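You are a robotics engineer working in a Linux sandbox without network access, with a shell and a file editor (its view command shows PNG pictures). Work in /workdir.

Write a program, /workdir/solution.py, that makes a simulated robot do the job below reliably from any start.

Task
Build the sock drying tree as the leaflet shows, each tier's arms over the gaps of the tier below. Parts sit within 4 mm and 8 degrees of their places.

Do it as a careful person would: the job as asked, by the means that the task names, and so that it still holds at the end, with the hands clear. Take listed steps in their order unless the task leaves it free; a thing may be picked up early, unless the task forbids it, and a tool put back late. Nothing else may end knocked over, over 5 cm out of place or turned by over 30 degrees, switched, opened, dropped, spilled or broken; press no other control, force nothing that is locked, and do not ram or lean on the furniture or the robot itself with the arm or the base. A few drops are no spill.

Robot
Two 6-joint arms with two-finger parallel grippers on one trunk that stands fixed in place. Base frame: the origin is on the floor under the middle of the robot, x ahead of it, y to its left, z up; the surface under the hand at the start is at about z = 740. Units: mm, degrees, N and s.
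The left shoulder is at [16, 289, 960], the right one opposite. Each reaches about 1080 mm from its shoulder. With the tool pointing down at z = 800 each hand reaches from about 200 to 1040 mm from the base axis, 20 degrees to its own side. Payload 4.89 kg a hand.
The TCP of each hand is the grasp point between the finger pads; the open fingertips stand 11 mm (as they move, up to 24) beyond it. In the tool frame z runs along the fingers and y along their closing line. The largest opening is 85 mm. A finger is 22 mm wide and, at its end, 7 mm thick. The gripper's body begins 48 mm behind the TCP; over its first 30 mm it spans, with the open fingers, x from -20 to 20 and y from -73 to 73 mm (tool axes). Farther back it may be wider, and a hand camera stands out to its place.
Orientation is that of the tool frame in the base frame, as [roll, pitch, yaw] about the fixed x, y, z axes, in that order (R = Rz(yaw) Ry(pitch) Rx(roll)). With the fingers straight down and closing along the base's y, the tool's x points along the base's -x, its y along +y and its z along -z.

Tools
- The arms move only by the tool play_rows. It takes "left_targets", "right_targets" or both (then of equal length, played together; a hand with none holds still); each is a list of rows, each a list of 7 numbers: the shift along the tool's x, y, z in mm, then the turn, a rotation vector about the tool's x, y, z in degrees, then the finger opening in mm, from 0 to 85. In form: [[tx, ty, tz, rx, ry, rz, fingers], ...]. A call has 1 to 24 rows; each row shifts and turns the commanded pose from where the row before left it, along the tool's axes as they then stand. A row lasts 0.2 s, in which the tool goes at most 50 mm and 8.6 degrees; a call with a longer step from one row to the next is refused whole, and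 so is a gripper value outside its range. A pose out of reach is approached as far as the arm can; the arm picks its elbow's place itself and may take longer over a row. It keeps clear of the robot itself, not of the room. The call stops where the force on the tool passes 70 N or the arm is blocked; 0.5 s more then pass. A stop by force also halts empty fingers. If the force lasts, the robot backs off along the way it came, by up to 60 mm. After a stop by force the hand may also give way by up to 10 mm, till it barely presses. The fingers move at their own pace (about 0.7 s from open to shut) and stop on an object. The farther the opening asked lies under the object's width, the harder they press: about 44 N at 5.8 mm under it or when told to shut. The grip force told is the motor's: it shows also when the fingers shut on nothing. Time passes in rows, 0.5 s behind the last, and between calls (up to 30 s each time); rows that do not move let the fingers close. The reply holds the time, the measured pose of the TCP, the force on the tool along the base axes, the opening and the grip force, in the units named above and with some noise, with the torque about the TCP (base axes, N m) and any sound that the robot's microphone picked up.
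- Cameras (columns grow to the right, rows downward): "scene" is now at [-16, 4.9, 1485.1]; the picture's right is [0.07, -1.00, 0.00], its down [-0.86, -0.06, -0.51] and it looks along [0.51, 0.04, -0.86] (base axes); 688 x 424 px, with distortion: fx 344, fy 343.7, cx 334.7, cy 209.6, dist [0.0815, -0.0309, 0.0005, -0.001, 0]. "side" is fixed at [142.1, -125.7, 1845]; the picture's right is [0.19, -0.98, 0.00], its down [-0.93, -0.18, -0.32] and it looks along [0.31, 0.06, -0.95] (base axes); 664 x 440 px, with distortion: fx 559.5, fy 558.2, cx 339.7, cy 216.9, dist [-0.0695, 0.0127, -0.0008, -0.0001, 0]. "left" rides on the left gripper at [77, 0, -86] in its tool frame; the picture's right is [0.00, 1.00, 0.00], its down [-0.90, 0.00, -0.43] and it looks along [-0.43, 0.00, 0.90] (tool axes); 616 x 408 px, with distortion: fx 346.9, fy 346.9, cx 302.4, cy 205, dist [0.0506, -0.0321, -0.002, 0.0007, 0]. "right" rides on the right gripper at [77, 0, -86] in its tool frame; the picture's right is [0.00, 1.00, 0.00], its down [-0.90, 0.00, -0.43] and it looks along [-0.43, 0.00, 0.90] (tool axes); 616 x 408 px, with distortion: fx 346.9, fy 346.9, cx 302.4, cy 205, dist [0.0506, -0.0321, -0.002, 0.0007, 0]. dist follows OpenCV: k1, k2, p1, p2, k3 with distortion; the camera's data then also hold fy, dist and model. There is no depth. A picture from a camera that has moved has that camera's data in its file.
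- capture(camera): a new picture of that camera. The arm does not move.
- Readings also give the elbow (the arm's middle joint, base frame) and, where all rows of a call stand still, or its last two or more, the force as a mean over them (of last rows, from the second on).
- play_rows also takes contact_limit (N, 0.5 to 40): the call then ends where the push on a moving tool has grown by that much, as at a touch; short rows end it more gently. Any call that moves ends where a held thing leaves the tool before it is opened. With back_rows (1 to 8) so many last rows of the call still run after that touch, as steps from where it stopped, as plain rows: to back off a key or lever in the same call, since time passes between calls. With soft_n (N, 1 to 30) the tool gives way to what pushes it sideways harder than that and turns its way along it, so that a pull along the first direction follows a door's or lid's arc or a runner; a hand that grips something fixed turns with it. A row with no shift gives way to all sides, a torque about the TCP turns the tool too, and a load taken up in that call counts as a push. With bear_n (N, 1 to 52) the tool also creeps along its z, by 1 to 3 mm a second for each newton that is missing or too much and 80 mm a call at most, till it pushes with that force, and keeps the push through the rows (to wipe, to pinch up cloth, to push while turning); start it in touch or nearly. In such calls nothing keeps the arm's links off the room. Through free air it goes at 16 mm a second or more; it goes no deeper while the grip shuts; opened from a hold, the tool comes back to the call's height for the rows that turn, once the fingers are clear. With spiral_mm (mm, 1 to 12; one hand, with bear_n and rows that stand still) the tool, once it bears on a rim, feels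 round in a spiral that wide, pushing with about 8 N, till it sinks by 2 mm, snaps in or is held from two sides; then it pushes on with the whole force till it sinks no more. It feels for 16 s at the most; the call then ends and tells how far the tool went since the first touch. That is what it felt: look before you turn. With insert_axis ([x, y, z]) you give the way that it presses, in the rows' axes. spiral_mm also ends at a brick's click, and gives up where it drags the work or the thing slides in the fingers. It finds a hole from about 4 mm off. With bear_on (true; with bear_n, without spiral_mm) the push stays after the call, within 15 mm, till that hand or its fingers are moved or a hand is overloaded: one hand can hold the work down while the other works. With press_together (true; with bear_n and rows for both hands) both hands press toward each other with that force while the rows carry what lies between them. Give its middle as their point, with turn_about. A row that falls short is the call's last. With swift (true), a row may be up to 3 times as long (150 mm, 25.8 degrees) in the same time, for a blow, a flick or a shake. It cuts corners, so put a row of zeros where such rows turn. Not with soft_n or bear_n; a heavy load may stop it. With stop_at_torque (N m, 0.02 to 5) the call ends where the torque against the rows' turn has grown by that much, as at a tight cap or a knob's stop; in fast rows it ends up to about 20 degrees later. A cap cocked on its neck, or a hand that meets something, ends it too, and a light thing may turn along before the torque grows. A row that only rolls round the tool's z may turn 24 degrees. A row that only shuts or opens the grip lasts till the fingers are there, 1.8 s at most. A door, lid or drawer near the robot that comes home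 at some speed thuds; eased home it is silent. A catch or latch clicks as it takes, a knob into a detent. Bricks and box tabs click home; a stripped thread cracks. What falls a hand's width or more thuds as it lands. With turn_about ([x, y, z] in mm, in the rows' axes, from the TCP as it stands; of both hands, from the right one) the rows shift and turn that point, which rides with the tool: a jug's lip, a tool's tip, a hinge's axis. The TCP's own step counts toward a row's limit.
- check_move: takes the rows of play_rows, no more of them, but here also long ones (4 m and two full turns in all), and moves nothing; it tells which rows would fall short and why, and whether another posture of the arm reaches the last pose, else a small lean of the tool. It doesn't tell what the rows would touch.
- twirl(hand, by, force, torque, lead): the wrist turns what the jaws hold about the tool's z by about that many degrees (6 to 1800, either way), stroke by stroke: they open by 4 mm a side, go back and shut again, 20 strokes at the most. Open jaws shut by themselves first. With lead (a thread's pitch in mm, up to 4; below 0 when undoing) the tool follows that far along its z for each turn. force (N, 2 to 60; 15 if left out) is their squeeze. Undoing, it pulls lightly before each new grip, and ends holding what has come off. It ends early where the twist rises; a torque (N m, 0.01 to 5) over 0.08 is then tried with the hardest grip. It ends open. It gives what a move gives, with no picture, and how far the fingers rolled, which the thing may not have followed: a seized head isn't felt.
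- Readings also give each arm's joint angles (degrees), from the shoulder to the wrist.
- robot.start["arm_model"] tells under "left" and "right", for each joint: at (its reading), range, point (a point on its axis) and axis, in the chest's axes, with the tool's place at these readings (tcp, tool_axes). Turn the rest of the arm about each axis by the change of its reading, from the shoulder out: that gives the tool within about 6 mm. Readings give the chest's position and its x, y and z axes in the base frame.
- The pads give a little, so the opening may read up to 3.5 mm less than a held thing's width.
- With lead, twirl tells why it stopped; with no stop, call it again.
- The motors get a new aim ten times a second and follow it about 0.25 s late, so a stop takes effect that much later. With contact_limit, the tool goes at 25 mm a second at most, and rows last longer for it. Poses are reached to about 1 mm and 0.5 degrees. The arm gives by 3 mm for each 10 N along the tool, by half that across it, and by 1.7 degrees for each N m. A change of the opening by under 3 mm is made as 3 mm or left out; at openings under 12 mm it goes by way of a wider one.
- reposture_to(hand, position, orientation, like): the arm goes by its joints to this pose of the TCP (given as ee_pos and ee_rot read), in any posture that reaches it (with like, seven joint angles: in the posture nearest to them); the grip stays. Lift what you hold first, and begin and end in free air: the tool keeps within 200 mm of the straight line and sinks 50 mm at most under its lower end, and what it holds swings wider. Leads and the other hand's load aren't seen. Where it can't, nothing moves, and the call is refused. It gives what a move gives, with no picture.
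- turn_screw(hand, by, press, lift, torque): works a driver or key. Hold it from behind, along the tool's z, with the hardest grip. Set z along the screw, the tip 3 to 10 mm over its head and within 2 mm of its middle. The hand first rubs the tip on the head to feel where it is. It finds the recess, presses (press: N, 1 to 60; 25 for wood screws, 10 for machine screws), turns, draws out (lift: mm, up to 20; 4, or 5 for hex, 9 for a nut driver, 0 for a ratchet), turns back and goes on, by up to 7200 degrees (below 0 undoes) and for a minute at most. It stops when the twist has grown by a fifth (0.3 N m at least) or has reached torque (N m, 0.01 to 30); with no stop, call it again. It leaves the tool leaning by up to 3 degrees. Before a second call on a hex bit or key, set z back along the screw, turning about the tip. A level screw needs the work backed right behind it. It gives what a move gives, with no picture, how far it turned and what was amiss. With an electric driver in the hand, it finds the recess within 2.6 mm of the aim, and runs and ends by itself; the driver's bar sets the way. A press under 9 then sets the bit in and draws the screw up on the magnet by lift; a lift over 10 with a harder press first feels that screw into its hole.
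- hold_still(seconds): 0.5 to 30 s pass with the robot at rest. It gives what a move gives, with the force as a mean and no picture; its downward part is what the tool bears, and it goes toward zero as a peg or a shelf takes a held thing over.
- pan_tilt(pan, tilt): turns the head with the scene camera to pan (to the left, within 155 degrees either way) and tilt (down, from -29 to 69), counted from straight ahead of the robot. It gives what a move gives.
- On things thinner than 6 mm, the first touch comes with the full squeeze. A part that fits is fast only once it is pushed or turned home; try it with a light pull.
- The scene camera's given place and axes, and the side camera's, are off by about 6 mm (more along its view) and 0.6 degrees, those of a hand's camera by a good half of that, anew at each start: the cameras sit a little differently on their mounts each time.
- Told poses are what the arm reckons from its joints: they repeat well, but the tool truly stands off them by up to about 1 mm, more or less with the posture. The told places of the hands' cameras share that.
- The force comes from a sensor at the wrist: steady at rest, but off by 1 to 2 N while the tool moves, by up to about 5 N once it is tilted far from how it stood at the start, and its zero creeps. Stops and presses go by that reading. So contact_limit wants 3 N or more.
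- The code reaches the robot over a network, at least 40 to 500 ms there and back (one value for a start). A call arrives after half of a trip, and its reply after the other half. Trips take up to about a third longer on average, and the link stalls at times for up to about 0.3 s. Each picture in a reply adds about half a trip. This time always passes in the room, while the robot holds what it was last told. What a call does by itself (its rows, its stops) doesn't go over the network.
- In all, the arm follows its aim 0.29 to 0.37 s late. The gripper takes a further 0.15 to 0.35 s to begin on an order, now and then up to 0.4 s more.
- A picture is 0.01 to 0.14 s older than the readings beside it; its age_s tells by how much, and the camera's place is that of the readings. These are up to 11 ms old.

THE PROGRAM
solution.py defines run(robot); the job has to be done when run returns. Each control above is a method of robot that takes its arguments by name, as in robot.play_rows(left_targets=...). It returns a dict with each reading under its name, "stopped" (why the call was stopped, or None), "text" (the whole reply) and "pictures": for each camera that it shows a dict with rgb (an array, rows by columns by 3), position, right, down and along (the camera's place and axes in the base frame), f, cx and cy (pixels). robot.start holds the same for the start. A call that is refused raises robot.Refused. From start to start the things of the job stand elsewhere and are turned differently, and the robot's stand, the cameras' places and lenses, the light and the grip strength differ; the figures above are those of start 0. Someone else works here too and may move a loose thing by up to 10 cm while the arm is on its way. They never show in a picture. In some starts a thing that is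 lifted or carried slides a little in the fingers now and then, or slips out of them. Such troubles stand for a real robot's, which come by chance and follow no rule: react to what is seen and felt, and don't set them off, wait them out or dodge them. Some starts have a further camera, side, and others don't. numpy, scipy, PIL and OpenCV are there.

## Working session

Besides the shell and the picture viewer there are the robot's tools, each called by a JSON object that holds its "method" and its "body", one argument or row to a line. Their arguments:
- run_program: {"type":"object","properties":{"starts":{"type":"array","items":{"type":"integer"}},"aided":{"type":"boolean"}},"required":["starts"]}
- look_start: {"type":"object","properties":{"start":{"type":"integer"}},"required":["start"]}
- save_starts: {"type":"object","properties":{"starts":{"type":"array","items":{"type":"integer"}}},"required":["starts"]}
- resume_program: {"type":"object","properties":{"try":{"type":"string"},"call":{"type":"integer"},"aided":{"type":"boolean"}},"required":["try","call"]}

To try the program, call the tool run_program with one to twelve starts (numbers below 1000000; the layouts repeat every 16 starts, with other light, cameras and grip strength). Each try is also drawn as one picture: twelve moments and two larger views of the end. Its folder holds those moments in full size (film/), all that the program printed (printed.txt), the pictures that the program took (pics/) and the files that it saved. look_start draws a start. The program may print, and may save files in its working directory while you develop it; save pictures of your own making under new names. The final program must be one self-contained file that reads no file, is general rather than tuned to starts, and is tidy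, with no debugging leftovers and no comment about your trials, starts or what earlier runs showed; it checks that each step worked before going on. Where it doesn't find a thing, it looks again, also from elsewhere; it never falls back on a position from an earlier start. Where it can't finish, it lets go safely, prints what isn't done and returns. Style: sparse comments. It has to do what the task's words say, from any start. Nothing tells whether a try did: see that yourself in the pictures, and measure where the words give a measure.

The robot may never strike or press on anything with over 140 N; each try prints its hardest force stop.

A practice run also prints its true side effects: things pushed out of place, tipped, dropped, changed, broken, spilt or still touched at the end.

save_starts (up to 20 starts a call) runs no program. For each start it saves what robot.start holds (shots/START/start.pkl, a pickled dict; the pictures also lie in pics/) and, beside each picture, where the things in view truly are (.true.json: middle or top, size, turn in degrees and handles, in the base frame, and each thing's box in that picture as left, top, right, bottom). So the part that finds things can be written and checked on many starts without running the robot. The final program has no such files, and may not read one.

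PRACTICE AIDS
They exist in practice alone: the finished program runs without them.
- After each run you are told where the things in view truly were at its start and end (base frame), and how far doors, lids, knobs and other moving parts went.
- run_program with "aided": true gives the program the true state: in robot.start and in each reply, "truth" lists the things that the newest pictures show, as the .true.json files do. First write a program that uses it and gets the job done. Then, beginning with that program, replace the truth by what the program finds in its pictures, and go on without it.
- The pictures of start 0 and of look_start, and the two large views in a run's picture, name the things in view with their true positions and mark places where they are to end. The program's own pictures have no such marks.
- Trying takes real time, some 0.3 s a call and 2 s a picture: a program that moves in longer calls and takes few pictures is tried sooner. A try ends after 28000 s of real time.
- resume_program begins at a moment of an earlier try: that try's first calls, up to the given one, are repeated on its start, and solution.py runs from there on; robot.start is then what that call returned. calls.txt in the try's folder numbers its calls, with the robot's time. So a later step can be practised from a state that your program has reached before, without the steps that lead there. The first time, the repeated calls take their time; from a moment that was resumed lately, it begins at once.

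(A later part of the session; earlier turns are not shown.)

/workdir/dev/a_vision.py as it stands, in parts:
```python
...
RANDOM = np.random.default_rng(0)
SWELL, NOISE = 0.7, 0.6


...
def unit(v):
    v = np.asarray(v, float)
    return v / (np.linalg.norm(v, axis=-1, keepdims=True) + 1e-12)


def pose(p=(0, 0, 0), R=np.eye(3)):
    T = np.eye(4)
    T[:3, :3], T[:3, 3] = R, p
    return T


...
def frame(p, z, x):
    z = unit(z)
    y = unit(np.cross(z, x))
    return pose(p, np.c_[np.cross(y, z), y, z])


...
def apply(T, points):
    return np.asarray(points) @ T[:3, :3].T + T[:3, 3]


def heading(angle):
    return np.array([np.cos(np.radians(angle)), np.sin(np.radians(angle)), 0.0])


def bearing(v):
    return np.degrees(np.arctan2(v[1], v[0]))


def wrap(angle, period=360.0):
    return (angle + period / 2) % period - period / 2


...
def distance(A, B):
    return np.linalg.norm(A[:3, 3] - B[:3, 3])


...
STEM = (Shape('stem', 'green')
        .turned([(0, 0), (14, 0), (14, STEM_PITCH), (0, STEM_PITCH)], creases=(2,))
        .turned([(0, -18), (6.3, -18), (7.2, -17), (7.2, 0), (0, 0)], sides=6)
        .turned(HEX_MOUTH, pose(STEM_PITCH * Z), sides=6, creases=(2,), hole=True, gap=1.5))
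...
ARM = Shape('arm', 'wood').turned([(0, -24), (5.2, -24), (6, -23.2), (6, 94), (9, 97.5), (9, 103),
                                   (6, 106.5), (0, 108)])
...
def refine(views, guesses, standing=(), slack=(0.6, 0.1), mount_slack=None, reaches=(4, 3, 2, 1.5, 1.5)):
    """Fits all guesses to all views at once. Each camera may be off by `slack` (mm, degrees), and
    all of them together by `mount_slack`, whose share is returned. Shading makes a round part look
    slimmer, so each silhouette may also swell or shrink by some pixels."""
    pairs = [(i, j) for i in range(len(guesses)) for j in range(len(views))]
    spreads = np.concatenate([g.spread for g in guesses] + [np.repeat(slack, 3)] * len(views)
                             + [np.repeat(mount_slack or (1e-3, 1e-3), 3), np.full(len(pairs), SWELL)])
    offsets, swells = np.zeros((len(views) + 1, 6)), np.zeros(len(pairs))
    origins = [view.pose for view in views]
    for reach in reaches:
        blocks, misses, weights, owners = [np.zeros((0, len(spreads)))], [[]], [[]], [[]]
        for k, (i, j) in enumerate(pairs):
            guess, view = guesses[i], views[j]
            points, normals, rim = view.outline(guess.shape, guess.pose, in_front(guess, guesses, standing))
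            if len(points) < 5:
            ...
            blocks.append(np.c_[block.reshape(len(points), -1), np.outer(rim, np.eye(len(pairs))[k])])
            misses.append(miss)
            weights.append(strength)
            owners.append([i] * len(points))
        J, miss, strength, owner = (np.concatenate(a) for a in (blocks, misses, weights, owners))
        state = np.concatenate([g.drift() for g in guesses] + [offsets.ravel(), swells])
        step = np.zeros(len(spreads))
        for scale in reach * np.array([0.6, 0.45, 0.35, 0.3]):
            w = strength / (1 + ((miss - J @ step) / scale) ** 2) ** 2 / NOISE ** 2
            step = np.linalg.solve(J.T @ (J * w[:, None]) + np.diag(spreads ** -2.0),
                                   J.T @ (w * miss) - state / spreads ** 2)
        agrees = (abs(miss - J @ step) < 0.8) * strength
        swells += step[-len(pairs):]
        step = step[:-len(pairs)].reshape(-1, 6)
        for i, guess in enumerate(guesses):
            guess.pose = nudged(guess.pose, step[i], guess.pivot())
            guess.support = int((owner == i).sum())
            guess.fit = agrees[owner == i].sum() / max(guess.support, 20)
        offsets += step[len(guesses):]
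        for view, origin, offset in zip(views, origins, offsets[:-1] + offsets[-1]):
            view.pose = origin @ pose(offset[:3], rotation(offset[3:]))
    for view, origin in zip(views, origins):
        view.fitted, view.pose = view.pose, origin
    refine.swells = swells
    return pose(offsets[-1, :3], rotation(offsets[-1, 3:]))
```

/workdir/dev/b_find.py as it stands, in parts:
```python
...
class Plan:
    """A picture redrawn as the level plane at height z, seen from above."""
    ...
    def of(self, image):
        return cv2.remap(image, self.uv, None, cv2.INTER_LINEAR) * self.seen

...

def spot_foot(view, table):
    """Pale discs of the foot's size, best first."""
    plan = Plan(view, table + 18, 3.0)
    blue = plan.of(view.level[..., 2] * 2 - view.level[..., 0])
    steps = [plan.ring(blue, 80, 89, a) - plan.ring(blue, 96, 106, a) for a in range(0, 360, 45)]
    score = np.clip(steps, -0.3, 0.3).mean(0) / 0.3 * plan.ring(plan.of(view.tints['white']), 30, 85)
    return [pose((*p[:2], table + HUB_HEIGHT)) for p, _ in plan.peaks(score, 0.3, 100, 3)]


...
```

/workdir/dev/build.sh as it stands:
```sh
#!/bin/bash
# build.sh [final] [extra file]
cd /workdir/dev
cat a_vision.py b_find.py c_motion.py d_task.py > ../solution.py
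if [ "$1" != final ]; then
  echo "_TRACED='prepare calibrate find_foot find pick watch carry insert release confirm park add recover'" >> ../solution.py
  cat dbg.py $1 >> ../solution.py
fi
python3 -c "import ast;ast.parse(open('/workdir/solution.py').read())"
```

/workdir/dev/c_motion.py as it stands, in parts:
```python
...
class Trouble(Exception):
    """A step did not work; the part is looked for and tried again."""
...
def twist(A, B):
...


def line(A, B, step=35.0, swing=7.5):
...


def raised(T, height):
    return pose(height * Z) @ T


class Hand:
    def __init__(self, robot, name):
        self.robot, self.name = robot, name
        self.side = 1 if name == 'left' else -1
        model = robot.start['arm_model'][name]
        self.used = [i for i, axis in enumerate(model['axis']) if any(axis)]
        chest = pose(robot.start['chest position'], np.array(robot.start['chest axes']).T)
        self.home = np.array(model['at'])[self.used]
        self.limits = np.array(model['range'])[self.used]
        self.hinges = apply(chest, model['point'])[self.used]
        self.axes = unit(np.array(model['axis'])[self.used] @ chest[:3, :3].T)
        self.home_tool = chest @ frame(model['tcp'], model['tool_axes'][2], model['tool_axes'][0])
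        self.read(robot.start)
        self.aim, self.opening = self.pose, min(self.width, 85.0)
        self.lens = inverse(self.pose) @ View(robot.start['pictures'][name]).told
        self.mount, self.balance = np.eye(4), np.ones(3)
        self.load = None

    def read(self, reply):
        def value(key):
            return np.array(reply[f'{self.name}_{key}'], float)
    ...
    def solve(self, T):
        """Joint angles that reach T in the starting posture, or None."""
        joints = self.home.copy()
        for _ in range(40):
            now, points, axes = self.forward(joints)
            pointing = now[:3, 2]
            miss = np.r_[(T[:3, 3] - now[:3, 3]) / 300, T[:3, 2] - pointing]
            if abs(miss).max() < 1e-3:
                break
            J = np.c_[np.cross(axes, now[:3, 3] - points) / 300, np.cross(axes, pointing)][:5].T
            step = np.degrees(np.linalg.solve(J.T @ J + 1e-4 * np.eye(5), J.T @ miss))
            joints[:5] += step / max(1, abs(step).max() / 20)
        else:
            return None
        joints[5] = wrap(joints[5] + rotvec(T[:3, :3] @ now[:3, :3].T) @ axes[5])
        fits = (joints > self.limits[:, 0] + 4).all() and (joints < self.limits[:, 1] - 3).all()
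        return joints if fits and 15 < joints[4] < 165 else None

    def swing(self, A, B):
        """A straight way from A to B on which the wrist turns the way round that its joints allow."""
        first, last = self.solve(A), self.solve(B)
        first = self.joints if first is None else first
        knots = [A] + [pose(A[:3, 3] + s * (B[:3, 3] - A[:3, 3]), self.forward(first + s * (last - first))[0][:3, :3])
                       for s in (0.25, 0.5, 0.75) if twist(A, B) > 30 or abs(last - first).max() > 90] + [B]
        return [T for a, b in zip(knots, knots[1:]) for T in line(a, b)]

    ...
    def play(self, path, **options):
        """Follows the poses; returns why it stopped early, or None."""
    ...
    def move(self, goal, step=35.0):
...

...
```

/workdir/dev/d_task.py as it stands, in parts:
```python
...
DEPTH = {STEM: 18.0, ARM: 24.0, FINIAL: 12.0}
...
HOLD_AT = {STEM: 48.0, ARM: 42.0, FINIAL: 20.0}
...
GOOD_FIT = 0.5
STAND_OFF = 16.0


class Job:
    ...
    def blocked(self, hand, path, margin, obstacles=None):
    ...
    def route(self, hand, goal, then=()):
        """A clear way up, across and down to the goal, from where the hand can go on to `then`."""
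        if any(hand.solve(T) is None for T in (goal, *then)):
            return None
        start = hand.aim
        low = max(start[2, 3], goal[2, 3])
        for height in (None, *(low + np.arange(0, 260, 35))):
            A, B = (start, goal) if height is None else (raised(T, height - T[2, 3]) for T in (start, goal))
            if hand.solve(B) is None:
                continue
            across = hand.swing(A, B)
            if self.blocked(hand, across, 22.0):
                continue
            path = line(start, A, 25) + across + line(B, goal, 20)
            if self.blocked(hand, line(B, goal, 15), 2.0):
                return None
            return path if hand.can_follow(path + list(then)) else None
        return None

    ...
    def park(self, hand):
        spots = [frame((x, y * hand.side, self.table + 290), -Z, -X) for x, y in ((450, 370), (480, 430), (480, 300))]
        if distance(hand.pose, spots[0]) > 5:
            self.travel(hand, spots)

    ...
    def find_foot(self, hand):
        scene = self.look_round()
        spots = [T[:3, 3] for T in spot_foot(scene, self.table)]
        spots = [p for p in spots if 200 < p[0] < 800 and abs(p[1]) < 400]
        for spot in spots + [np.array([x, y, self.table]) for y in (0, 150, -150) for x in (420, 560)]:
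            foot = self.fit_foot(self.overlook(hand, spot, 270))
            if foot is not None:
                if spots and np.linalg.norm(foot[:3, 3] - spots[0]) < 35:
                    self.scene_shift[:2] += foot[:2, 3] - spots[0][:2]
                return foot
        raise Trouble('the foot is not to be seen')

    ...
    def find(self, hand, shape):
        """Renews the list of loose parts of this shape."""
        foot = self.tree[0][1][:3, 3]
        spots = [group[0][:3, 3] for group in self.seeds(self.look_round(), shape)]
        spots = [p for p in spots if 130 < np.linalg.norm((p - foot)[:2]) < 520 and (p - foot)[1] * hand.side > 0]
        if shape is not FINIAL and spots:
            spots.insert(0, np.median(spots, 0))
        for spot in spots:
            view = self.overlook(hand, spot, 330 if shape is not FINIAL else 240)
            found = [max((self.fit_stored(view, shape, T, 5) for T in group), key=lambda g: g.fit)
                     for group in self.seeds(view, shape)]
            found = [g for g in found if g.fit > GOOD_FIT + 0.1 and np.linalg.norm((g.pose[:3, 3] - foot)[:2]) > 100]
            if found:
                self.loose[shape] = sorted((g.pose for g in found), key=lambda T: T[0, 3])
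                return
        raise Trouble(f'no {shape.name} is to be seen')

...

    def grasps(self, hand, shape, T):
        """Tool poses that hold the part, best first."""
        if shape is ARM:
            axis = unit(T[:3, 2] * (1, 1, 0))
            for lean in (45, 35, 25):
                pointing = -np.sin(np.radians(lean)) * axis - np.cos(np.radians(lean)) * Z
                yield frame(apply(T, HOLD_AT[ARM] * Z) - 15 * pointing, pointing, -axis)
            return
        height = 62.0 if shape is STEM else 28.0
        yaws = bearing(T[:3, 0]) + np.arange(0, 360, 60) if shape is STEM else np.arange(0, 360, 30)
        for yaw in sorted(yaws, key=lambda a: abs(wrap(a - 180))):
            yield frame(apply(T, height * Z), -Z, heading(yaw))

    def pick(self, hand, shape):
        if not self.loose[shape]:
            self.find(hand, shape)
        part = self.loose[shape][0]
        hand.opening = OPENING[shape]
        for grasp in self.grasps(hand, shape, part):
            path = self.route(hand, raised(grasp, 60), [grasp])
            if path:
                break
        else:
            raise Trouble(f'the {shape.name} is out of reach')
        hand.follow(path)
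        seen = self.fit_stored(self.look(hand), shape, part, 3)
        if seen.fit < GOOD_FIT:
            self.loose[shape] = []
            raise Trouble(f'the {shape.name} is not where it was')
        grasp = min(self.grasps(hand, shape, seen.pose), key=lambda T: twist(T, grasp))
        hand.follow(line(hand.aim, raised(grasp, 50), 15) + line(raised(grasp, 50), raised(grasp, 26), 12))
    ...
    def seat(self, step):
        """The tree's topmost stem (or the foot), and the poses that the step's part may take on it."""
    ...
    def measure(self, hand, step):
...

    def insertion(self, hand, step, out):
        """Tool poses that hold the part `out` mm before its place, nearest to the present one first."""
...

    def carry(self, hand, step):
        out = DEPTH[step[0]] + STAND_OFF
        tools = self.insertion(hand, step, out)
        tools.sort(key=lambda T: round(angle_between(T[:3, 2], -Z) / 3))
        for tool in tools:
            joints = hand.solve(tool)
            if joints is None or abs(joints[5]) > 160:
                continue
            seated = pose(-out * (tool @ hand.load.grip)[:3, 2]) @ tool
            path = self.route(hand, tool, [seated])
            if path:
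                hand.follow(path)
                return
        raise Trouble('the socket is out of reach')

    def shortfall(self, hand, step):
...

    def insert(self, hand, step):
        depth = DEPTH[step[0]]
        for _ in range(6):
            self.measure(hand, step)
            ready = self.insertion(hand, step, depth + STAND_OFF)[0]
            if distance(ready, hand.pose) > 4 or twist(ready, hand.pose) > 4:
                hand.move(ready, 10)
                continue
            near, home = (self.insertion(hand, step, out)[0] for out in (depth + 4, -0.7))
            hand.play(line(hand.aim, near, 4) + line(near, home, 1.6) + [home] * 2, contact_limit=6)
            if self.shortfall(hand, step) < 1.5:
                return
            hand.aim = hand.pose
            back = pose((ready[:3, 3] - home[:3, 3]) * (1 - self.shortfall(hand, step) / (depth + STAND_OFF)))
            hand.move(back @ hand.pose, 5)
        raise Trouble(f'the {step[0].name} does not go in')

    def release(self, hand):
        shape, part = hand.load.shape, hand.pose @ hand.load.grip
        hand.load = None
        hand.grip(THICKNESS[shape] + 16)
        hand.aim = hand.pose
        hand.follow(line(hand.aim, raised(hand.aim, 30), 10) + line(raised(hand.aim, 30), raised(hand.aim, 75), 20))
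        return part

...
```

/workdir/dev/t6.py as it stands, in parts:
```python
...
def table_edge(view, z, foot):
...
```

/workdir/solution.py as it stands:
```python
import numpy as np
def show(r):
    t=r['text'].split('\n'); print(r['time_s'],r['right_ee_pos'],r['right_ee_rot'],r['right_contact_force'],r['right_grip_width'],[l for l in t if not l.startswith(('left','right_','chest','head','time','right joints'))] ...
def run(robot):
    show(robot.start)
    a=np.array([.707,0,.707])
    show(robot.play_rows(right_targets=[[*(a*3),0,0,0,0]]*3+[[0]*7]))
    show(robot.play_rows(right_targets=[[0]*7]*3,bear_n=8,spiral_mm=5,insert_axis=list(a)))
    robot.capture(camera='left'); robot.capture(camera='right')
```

View /tmp/v.png

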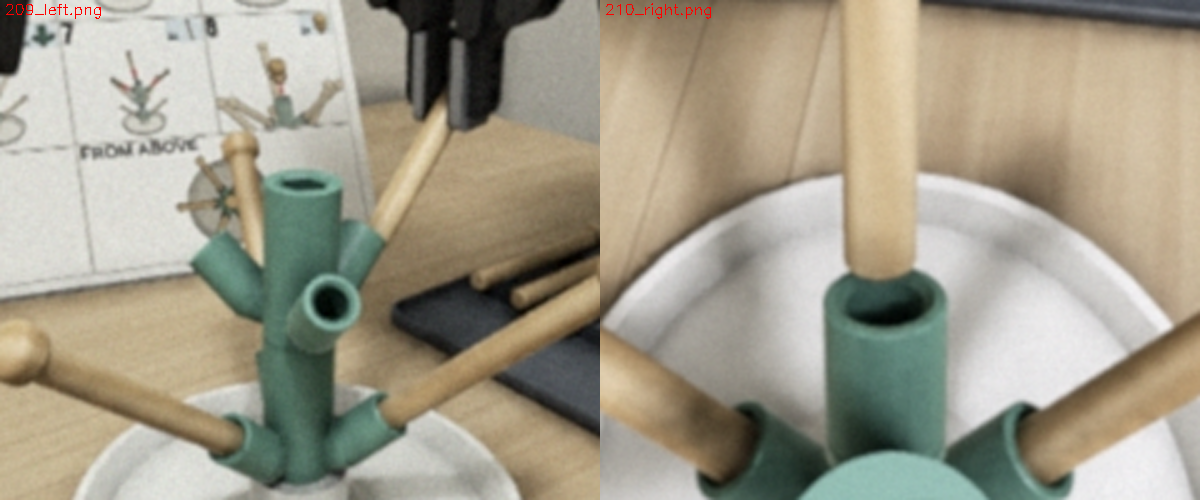

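```bash
cd /workdir/dev; python3 - <<'E'
s=open('a_vision.py').read()
s=s.replace("SWELL, NOISE = 0.7, 0.6\n","").replace("len(pairs), SWELL","len(pairs), 0.7").replace("NOISE ** 2","0.6 ** 2").replace("    refine.swells = swells\n","")
open('a_vision.py','w').write(s)
s=open('b_find.py').read()
s=s.replace('''def spot_foot(view, table):''','''def table_edge(view, table, foot):
    """The y at which the wooden top ends on the right; a wall with fittings stands beyond it."""
    plan = Plan(view, table, 4.0, ((foot[0] - 100, foot[1] - 850), (foot[0] + 450, foot[1] - 430)))
    yellow = plan.of(view.level[..., 0] - view.level[..., 2])
    step = np.convolve(np.median(yellow[:, 6:] - yellow[:, :-6], 0), np.ones(5) / 5, 'same')
    return plan.low[1] + plan.cell * (step.argmax() + 3) if step.max() > 0.08 else foot[1] - 560


def spot_foot(view, table):''')
open('b_find.py','w').write(s)
s=open('c_motion.py').read()
s=s.replace("""        self.load = None

    def read""","""        self.load = None
        self.wall = -np.inf

    def read""")
s=s.replace('''"""Joint angles that reach T in the starting posture, or None."""''','''"""Joint angles that reach T in the starting posture with the wrist off the wall, or None."""''')
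s=s.replace("return joints if fits and 15 < joints[4] < 165 else None","return joints if fits and 15 < joints[4] < 165 and points[3:, 1].min() > self.wall else None")
open('c_motion.py','w').write(s)
s=open('d_task.py').read()
s=s.replace("""            if self.blocked(hand, across, 22.0):
                continue
""","""            if self.blocked(hand, across, 22.0):
                continue
""")
s=s.replace("((450, 370), (480, 430), (480, 300))","((470, 320), (520, 280), (520, 380))")
s=s.replace("""                if spots and np.linalg.norm(foot[:3, 3] - spots[0]) < 35:
                    self.scene_shift[:2] += foot[:2, 3] - spots[0][:2]
""","""                if spots and np.linalg.norm(foot[:3, 3] - spots[0]) < 35:
                    self.scene_shift[:2] += foot[:2, 3] - spots[0][:2]
                self.right.wall = table_edge(scene, self.table, foot[:3, 3]) + 25
""")
s=s.replace("key=lambda T: T[0, 3])","key=lambda T: -T[0, 3] if shape is ARM else T[0, 3])")
a=s.index("    def grasps(self"); b=s.index("    def pick(self")
s=s[:a]+'''    def grasps(self, hand, shape, T):
        """Tool poses that hold the part, best first. The later ones tip the wrist away from the robot."""
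        away = unit((T[:3, 3] - hand.hinges[0]) * (1, 1, 0))
        if shape is ARM:
            axis = unit(T[:3, 2] * (1, 1, 0))
            across = np.cross(axis, Z) * np.sign(np.cross(axis, Z) @ away)
            for lean, roll in ((25, 0), (25, 10), (25, 17), (12, 0), (12, 17)):
                back = unit(np.tan(np.radians(lean)) * axis + np.tan(np.radians(roll)) * across + Z)
                yield frame(apply(T, HOLD_AT[ARM] * Z) + (15 + roll / 8) * back, -back, -axis)
            return
        yaws = bearing(T[:3, 0]) + np.arange(0, 360, 60) if shape is STEM else bearing(away) + np.arange(0, 360, 30)
        for lean in (0, 12, 22):
            for yaw in sorted(yaws, key=lambda a: abs(wrap(a - bearing(-away))))[:1 if lean else 3]:
                back = unit(Z - np.tan(np.radians(lean)) * heading(yaw))
                yield frame(apply(T, HOLD_AT[shape] * Z) + (14 if shape is STEM else 8) * back, -back, heading(yaw))

'''+s[b:]
s=s.replace("""            path = self.route(hand, raised(grasp, 60), [grasp])
            if path:
                break
""","""            lift = [raised(grasp, height) for height in (0, 60, 120, 180)]
            path = all(hand.bend(T) < 157 for T in lift) and self.route(hand, lift[1], lift)
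            if path:
                break
""")
s=s.replace("        for _ in range(6):\n            self.measure(hand, step)","        for _ in range(11):\n            self.measure(hand, step)")
a=s.index("    def insert(self"); b=s.index("    def release(self")
s=s[:a]+'''    def line_up(self, hand, step):
        for _ in range(4):
            self.measure(hand, step)
            ready = self.insertion(hand, step, DEPTH[step[0]] + STAND_OFF)[0]
            if distance(ready, hand.pose) < 4 and twist(ready, hand.pose) < 4:
                return
            hand.move(ready, 10)
        raise Trouble(f'the {step[0].name} does not stay put in the fingers')

    def insert(self, hand, step):
        """Pushes the part in gently; where it meets the rim, tries again a little to one side."""
        depth = DEPTH[step[0]]
        for aside in POKES:
            self.line_up(hand, step)
            shift = pose(self.seat(step)[1][0][:3, :2] @ aside)
            ready, near, home = (shift @ self.insertion(hand, step, out)[0] for out in (depth + STAND_OFF, depth + 4, -0.7))
            hand.play(line(hand.aim, near, 4) + line(near, home, 1.6) + [home] * 2, contact_limit=6)
            short = self.shortfall(hand, step)
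            if short < 2.0:
                return
            hand.aim = hand.pose
            hand.move(pose((ready[:3, 3] - home[:3, 3]) * (1 - short / (depth + STAND_OFF))) @ hand.pose, 5)
        raise Trouble(f'the {step[0].name} does not go in')

'''+s[b:]
s=s.replace("STAND_OFF = 16.0\n","STAND_OFF = 16.0\nPOKES = [(0, 0), (-2, 0), (2, 0), (0, 1.8), (0, -1.8), (-4, 0), (4, 0)]\n")
s=s.replace("if joints is None or abs(joints[5]) > 160:","if joints is None or abs(joints[5]) > 163:")
open('d_task.py','w').write(s)
s=open('c_motion.py').read()
s=s.replace('''    def swing(self''','''    def bend(self, T):
        joints = self.solve(T)
        return np.inf if joints is None else joints[2]

    def swing(self''')
open('c_motion.py','w').write(s)
E
./build.sh
```

```text
(no output)
```

{"method": "run_program", "body": {
  "starts": [0,1,6,8,10,11]
}}

```text
start 0: the program ran to its end; ended at 390 s after 204 calls; force stops 0; side effects: tree arm is still touched; picture: runs/013_start0/film.png
truly, at the start (base frame, mm): drying tree foot middle [413.0, 2.0, 758.0], turned 89.0 degrees; tree stem middle [482.0, 235.0, 784.0], turned -76.0 degrees; wooden arm middle [275.0, -251.0, 762.0], turned 177.0 degrees; wooden arm middle [308.0, -253.0, 762.0], turned -3.0 degrees; wooden arm middle [340.0, -254.0, 762.0], turned -3.0 degrees; tree stem middle [390.0, 327.0, 784.0], turned -36.0 degrees; wooden arm middle [372.0, -256.0, 762.0], turned -3.0 degrees; wooden arm middle [403.0, -258.0, 762.0], turned -3.0 degrees; wooden arm middle [434.0, -259.0, 762.0], turned 177.0 degrees; tree stem middle [298.0, 223.0, 784.0], turned -106.0 degrees; wooden arm middle [467.0, -261.0, 762.0], turned -3.0 degrees; wooden arm middle [499.0, -262.0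, 762.0], turned -3.0 degrees; wooden arm middle [530.0, -264.0, 762.0], turned 177.0 degrees; wooden finial middle [278.0, 340.0, 767.0], turned -86.0 degrees; drying tree leaflet middle [768.0, 17.0, 873.0], turned -90.0 degrees; grey dowel tray middle [403.0, -260.0, 751.0], turned -93.0 degrees
truly, at the end (base frame, mm): drying tree foot middle [413.0, 2.0, 758.0], turned 89.0 degrees; tree stem middle [482.0, 235.0, 784.0], turned -76.0 degrees; wooden arm middle [273.0, -251.0, 762.0], turned 177.0 degrees; wooden arm middle [305.0, -253.0, 762.0], turned 177.0 degrees; wooden arm middle [337.0, -254.0, 762.0], turned 177.0 degrees; tree stem middle [420.0, -2.0, 857.0], turned -32.0 degrees; wooden arm middle [370.0, -256.0, 832.0], turned 177.0 degrees; wooden arm middle [415.0, 70.0, 895.0], turned -75.0 degrees; wooden arm middle [470.0, -33.0, 895.0], turned 145.0 degrees; tree stem middle [413.0, -6.0, 797.0], turned -92.0 degrees; wooden arm middle [411.0, -66.0, 835.0], turned 72.0 degrees; wooden arm middle [355.0, 37.0, 836.0], turned -32.0 degrees; wooden arm middle [472.0, 34.0, 835.0], turned -158.0 degrees; wooden finial middle [278.0, 340.0, 767.0], turned -86.0 degrees; grey dowel tray middle [402.0, -260.0, 751.0], turned -93.0 degrees; grey stem tray middle [387.0, 282.0, 751.0], turned -86.0 degrees
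TROUBLE the socket is out of reach @201
END t=389 calls=204 cpu=60 @204

start 1: the program ran to its end; ended at 212 s after 114 calls; force stops 0; side effects: tree arm is still touched; picture: runs/013_start1/film.png
truly, at the start (base frame, mm): drying tree foot middle [344.0, -7.0, 758.0], turned 82.0 degrees; tree stem middle [513.0, 278.0, 784.0], turned -80.0 degrees; wooden arm middle [284.0, -336.0, 762.0], turned -171.0 degrees; wooden arm middle [316.0, -331.0, 762.0], turned 9.0 degrees; wooden arm middle [348.0, -326.0, 762.0], turned 9.0 degrees; tree stem middle [427.0, 376.0, 784.0], turned -40.0 degrees; wooden arm middle [380.0, -321.0, 762.0], turned 9.0 degrees; wooden arm middle [411.0, -315.0, 762.0], turned 9.0 degrees; wooden arm middle [442.0, -310.0, 762.0], turned -171.0 degrees; tree stem middle [328.0, 277.0, 784.0], turned -110.0 degrees; wooden arm middle [474.0, -305.0, 762.0], turned 9.0 degrees; wooden arm middle [506.0, -300.0, 762.0], turned 9.0 degrees; wooden arm middle [536.0, -295.0, 762.0], turned -171.0 degrees; wooden finial middle [315.0, 395.0, 767.0], turned -90.0 degrees; drying tree leaflet middle [788.0, 30.0, 873.0], turned -108.0 degrees; grey dowel tray middle [411.0, -317.0, 751.0], turned -81.0 degrees
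truly, at the end (base frame, mm): drying tree foot middle [344.0, -7.0, 758.0], turned 82.0 degrees; tree stem middle [513.0, 278.0, 784.0], turned -80.0 degrees; wooden arm middle [283.0, -336.0, 762.0], turned -171.0 degrees; wooden arm middle [315.0, -331.0, 762.0], turned -171.0 degrees; wooden arm middle [346.0, -326.0, 762.0], turned -171.0 degrees; tree stem middle [427.0, 376.0, 784.0], turned -40.0 degrees; wooden arm middle [378.0, -321.0, 762.0], turned -171.0 degrees; wooden arm middle [410.0, -316.0, 762.0], turned -171.0 degrees; wooden arm middle [441.0, -310.0, 762.0], turned -171.0 degrees; tree stem middle [343.0, -15.0, 797.0], turned -99.0 degrees; wooden arm middle [473.0, -305.0, 762.0], turned -171.0 degrees; wooden arm middle [504.0, -300.0, 762.0], turned -171.0 degrees; wooden arm middle [268.0, 53.0, 861.0], turned -63.0 degrees; wooden finial middle [315.0, 395.0, 767.0], turned -90.0 degrees; grey stem tray middle [421.0, 331.0, 751.0], turned -90.0 degrees; grey dowel tray middle [410.0, -318.0, 751.0], turned -81.0 degrees
TROUBLE the arm does not go in @111
END t=211 calls=114 cpu=44 @114

start 6: the program ran to its end; ended at 502 s after 244 calls; force stops 0; side effects: tree arm is still touched; picture: runs/013_start6/film.png
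truly, at the start (base frame, mm): drying tree foot middle [447.0, 66.0, 758.0], turned 109.0 degrees; tree stem middle [528.0, 363.0, 784.0], turned -78.0 degrees; wooden arm middle [337.0, -256.0, 762.0], turned -176.0 degrees; wooden arm middle [370.0, -253.0, 762.0], turned 4.0 degrees; wooden arm middle [402.0, -251.0, 762.0], turned 4.0 degrees; tree stem middle [439.0, 457.0, 784.0], turned -38.0 degrees; wooden arm middle [434.0, -248.0, 762.0], turned 4.0 degrees; wooden arm middle [466.0, -246.0, 762.0], turned 4.0 degrees; wooden arm middle [497.0, -244.0, 762.0], turned -176.0 degrees; tree stem middle [344.0, 356.0, 784.0], turned -108.0 degrees; wooden arm middle [530.0, -241.0, 762.0], turned 4.0 degrees; wooden arm middle [561.0, -239.0, 762.0], turned 4.0 degrees; wooden arm middle [592.0, -236.0, 762.0], turned -176.0 degrees; wooden finial middle [327.0, 474.0, 767.0], turned -88.0 degrees; drying tree leaflet middle [822.0, 55.0, 873.0], turned -90.0 degrees; grey stem tray middle [434.0, 412.0, 751.0], turned -88.0 degrees
truly, at the end (base frame, mm): drying tree foot middle [447.0, 66.0, 758.0], turned 109.0 degrees; tree stem middle [528.0, 363.0, 784.0], turned -78.0 degrees; wooden arm middle [339.0, -256.0, 762.0], turned -176.0 degrees; wooden arm middle [372.0, -253.0, 762.0], turned 4.0 degrees; wooden arm middle [404.0, -251.0, 762.0], turned 4.0 degrees; tree stem middle [450.0, 58.0, 857.0], turned -69.0 degrees; wooden arm middle [483.0, -26.0, 919.0], turned 96.0 degrees; wooden arm middle [380.0, 77.0, 895.0], turned -15.0 degrees; wooden arm middle [489.0, 119.0, 895.0], turned -146.0 degrees; tree stem middle [441.0, 60.0, 797.0], turned -130.0 degrees; wooden arm middle [403.0, 14.0, 835.0], turned 95.0 degrees; wooden arm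 middle [423.0, 130.0, 835.0], turned -54.0 degrees; wooden arm middle [513.0, 54.0, 835.0], turned -174.0 degrees; wooden finial middle [327.0, 474.0, 767.0], turned -88.0 degrees; grey dowel tray middle [467.0, -248.0, 751.0], turned -86.0 degrees; grey stem tray middle [434.0, 412.0, 751.0], turned -88.0 degrees
TROUBLE the arm does not go in @241
END t=501 calls=244 cpu=75 @244

start 8: the program ran to its end; ended at 217 s after 104 calls; force stops 0; side effects: tree arm is still touched; picture: runs/013_start8/film.png
truly, at the start (base frame, mm): drying tree foot middle [385.0, 19.0, 758.0], turned -21.0 degrees; tree stem middle [496.0, 241.0, 784.0], turned -88.0 degrees; wooden arm middle [289.0, -272.0, 762.0], turned -180.0 degrees; wooden arm middle [322.0, -272.0, 762.0], turned 0.0 degrees; wooden arm middle [354.0, -272.0, 762.0], turned 0.0 degrees; tree stem middle [425.0, 349.0, 784.0], turned -48.0 degrees; wooden arm middle [386.0, -272.0, 762.0], turned 0.0 degrees; wooden arm middle [418.0, -271.0, 762.0], turned 0.0 degrees; wooden arm middle [449.0, -271.0, 762.0], turned -180.0 degrees; tree stem middle [313.0, 266.0, 784.0], turned -118.0 degrees; wooden arm middle [482.0, -271.0, 762.0], turned 0.0 degrees; wooden arm middle [514.0, -271.0, 762.0], turned 0.0 degrees; wooden arm middle [545.0, -271.0, 762.0], turned -180.0 degrees; wooden finial middle [317.0, 384.0, 767.0], turned -98.0 degrees; drying tree leaflet middle [771.0, 11.0, 873.0], turned -78.0 degrees; grey dowel tray middle [418.0, -273.0, 751.0], turned -90.0 degrees
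truly, at the end (base frame, mm): drying tree foot middle [385.0, 19.0, 758.0], turned -21.0 degrees; tree stem middle [496.0, 241.0, 784.0], turned -88.0 degrees; wooden arm middle [288.0, -272.0, 762.0], turned -180.0 degrees; wooden arm middle [320.0, -272.0, 762.0], turned -180.0 degrees; wooden arm middle [352.0, -272.0, 762.0], turned -180.0 degrees; tree stem middle [425.0, 349.0, 784.0], turned -48.0 degrees; wooden arm middle [384.0, -272.0, 762.0], turned -180.0 degrees; wooden arm middle [416.0, -271.0, 762.0], turned -180.0 degrees; wooden arm middle [448.0, -271.0, 762.0], turned -180.0 degrees; tree stem middle [378.0, 15.0, 797.0], turned -142.0 degrees; wooden arm middle [480.0, -271.0, 762.0], turned -180.0 degrees; wooden arm middle [511.0, -271.0, 832.0], turned 180.0 degrees; wooden arm middle [376.0, 87.0, 835.0], turned -64.0 degrees; wooden finial middle [317.0, 384.0, 767.0], turned -98.0 degrees; grey dowel tray middle [416.0, -273.0, 751.0], turned -90.0 degrees; grey stem tray middle [413.0, 306.0, 751.0], turned -98.0 degrees
TROUBLE the socket is out of reach @101
END t=215 calls=104 cpu=36 @104

start 10: the program ran to its end; ended at 374 s after 198 calls; force stops 0; side effects: tree arm is still touched; picture: runs/013_start10/film.png
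truly, at the start (base frame, mm): drying tree foot middle [485.0, 35.0, 758.0], turned 32.0 degrees; tree stem middle [541.0, 262.0, 784.0], turned -88.0 degrees; wooden arm middle [341.0, -279.0, 762.0], turned -175.0 degrees; wooden arm middle [374.0, -276.0, 762.0], turned 5.0 degrees; wooden arm middle [406.0, -273.0, 762.0], turned 5.0 degrees; tree stem middle [471.0, 371.0, 784.0], turned -48.0 degrees; wooden arm middle [437.0, -270.0, 762.0], turned 5.0 degrees; wooden arm middle [469.0, -267.0, 762.0], turned 5.0 degrees; wooden arm middle [500.0, -264.0, 762.0], turned -175.0 degrees; tree stem middle [359.0, 289.0, 784.0], turned -118.0 degrees; wooden arm middle [533.0, -261.0, 762.0], turned 5.0 degrees; wooden arm middle [565.0, -258.0, 762.0], turned 5.0 degrees; wooden arm middle [596.0, -255.0, 762.0], turned -175.0 degrees; wooden finial middle [363.0, 407.0, 767.0], turned -98.0 degrees; grey dowel tray middle [469.0, -269.0, 751.0], turned -85.0 degrees; drying tree leaflet middle [838.0, 106.0, 873.0], turned -92.0 degrees
truly, at the end (base frame, mm): drying tree foot middle [485.0, 35.0, 758.0], turned 32.0 degrees; tree stem middle [541.0, 262.0, 784.0], turned -88.0 degrees; wooden arm middle [342.0, -279.0, 762.0], turned -175.0 degrees; wooden arm middle [375.0, -276.0, 762.0], turned 5.0 degrees; wooden arm middle [407.0, -273.0, 762.0], turned 5.0 degrees; tree stem middle [503.0, 38.0, 858.0], turned -29.0 degrees; wooden arm middle [439.0, -270.0, 762.0], turned 5.0 degrees; wooden arm middle [451.0, 12.0, 916.0], turned -68.0 degrees; wooden arm middle [501.0, 113.0, 889.0], turned -92.0 degrees; tree stem middle [488.0, 28.0, 799.0], turned -88.0 degrees; wooden arm middle [493.0, -29.0, 839.0], turned 72.0 degrees; wooden arm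 middle [431.0, 70.0, 840.0], turned -17.0 degrees; wooden arm middle [548.0, 74.0, 830.0], turned -164.0 degrees; wooden finial middle [363.0, 407.0, 767.0], turned -98.0 degrees; grey stem tray middle [458.0, 328.0, 751.0], turned -98.0 degrees; grey dowel tray middle [471.0, -269.0, 751.0], turned -85.0 degrees
TROUBLE the tree is not where it was @195
END t=373 calls=198 cpu=59 @198

start 11: the program ran to its end; ended at 381 s after 200 calls; force stops 0; side effects: tree arm is still touched; picture: runs/013_start11/film.png
truly, at the start (base frame, mm): drying tree foot middle [615.0, -61.0, 758.0], turned 80.0 degrees; tree stem middle [659.0, 197.0, 784.0], turned -83.0 degrees; wooden arm middle [439.0, -330.0, 762.0], turned 178.0 degrees; wooden arm middle [472.0, -331.0, 762.0], turned -2.0 degrees; wooden arm middle [504.0, -332.0, 762.0], turned -2.0 degrees; tree stem middle [580.0, 299.0, 784.0], turned -43.0 degrees; wooden arm middle [536.0, -333.0, 762.0], turned -2.0 degrees; wooden arm middle [568.0, -334.0, 762.0], turned -2.0 degrees; wooden arm middle [599.0, -335.0, 762.0], turned 178.0 degrees; tree stem middle [475.0, 208.0, 784.0], turned -113.0 degrees; wooden arm middle [632.0, -336.0, 762.0], turned -2.0 degrees; wooden arm middle [664.0, -337.0, 762.0], turned -2.0 degrees; wooden arm middle [695.0, -338.0, 762.0], turned 178.0 degrees; wooden finial middle [470.0, 326.0, 767.0], turned -93.0 degrees; grey dowel tray middle [567.0, -336.0, 751.0], turned -92.0 degrees; grey stem tray middle [571.0, 255.0, 751.0], turned -93.0 degrees
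truly, at the end (base frame, mm): drying tree foot middle [615.0, -61.0, 758.0], turned 80.0 degrees; tree stem middle [659.0, 197.0, 784.0], turned -83.0 degrees; wooden arm middle [442.0, -330.0, 762.0], turned 178.0 degrees; wooden arm middle [475.0, -331.0, 762.0], turned -2.0 degrees; wooden arm middle [507.0, -332.0, 762.0], turned -2.0 degrees; tree stem middle [633.0, -61.0, 859.0], turned -41.0 degrees; wooden arm middle [539.0, -333.0, 762.0], turned -2.0 degrees; wooden arm middle [577.0, -73.0, 915.0], turned 100.0 degrees; wooden arm middle [646.0, 14.0, 888.0], turned -105.0 degrees; tree stem middle [616.0, -68.0, 799.0], turned -100.0 degrees; wooden arm middle [610.0, -125.0, 840.0], turned 73.0 degrees; wooden arm middle [570.0, -15.0, 840.0], turned -33.0 degrees; wooden arm middle [685.0, -36.0, 830.0], turned -171.0 degrees; wooden finial middle [470.0, 326.0, 767.0], turned -93.0 degrees; grey stem tray middle [571.0, 255.0, 751.0], turned -93.0 degrees; grey dowel tray middle [570.0, -336.0, 751.0], turned -92.0 degrees
TROUBLE the tree is not where it was @197
END t=380 calls=200 cpu=60 @200
```

```bash
cd /workdir; ls; ls dev runs; wc -l dev/*.py solution.py
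```

```text
dev
pics
runs
shots
solution.py
start0
dev:
a_vision.py
a_vision.v1
b2.py
b_find.py
bench.py
build.sh
c_motion.py
d_task.py
dbg.py
e1.py
e2.py
e3.py
e4.py
e5.py
geo.py
lib0.py
lib1.py
rev.py
show.py
sim.py
t1.py
t2.py
t3.py
t4.py
t5.py
t6.py
tools.py
x1.py

runs:
002_start0
003_start0
004_start3
005_start3
006_start3
007_start3
008_start3
009_start0
009_start1
009_start2
009_start3
010_start0
010_start1
010_start4
010_start5
010_start6
010_start7
010_start8
010_start9
011_start6
012_start4
013_start0
013_start1
013_start10
013_start11
013_start6
013_start8
   400 dev/a_vision.py
    40 dev/b2.py
    92 dev/b_find.py
    19 dev/bench.py
   148 dev/c_motion.py
   415 dev/d_task.py
    80 dev/dbg.py
    33 dev/e1.py
    25 dev/e2.py
    23 dev/e3.py
    30 dev/e4.py
    28 dev/e5.py
    66 dev/geo.py
    52 dev/lib0.py
    13 dev/lib1.py
    28 dev/rev.py
    19 dev/show.py
    12 dev/sim.py
    28 dev/t1.py
     9 dev/t2.py
    15 dev/t3.py
     9 dev/t4.py
    13 dev/t5.py
    25 dev/t6.py
    26 dev/tools.py
     9 dev/x1.py
  1136 solution.py
  2793 total
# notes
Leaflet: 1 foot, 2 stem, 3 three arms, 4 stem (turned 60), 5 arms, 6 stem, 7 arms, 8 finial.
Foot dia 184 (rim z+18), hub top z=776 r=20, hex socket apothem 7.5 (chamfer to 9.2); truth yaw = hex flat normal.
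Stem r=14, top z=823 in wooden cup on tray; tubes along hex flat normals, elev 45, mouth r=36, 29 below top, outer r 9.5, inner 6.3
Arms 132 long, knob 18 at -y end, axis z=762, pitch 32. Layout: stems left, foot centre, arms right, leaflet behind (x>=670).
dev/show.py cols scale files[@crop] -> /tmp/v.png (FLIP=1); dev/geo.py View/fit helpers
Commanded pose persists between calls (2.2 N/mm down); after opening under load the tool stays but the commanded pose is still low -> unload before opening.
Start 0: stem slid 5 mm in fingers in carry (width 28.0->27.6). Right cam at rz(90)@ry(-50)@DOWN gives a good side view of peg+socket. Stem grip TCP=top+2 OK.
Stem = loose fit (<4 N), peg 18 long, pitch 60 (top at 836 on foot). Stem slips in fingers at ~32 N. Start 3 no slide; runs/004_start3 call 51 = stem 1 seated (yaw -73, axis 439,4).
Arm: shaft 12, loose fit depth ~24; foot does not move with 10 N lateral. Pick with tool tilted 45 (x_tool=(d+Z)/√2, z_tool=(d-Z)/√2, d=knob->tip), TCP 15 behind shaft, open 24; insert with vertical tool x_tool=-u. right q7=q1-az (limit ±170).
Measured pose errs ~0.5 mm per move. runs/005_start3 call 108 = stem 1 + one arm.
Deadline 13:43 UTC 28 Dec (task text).
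```

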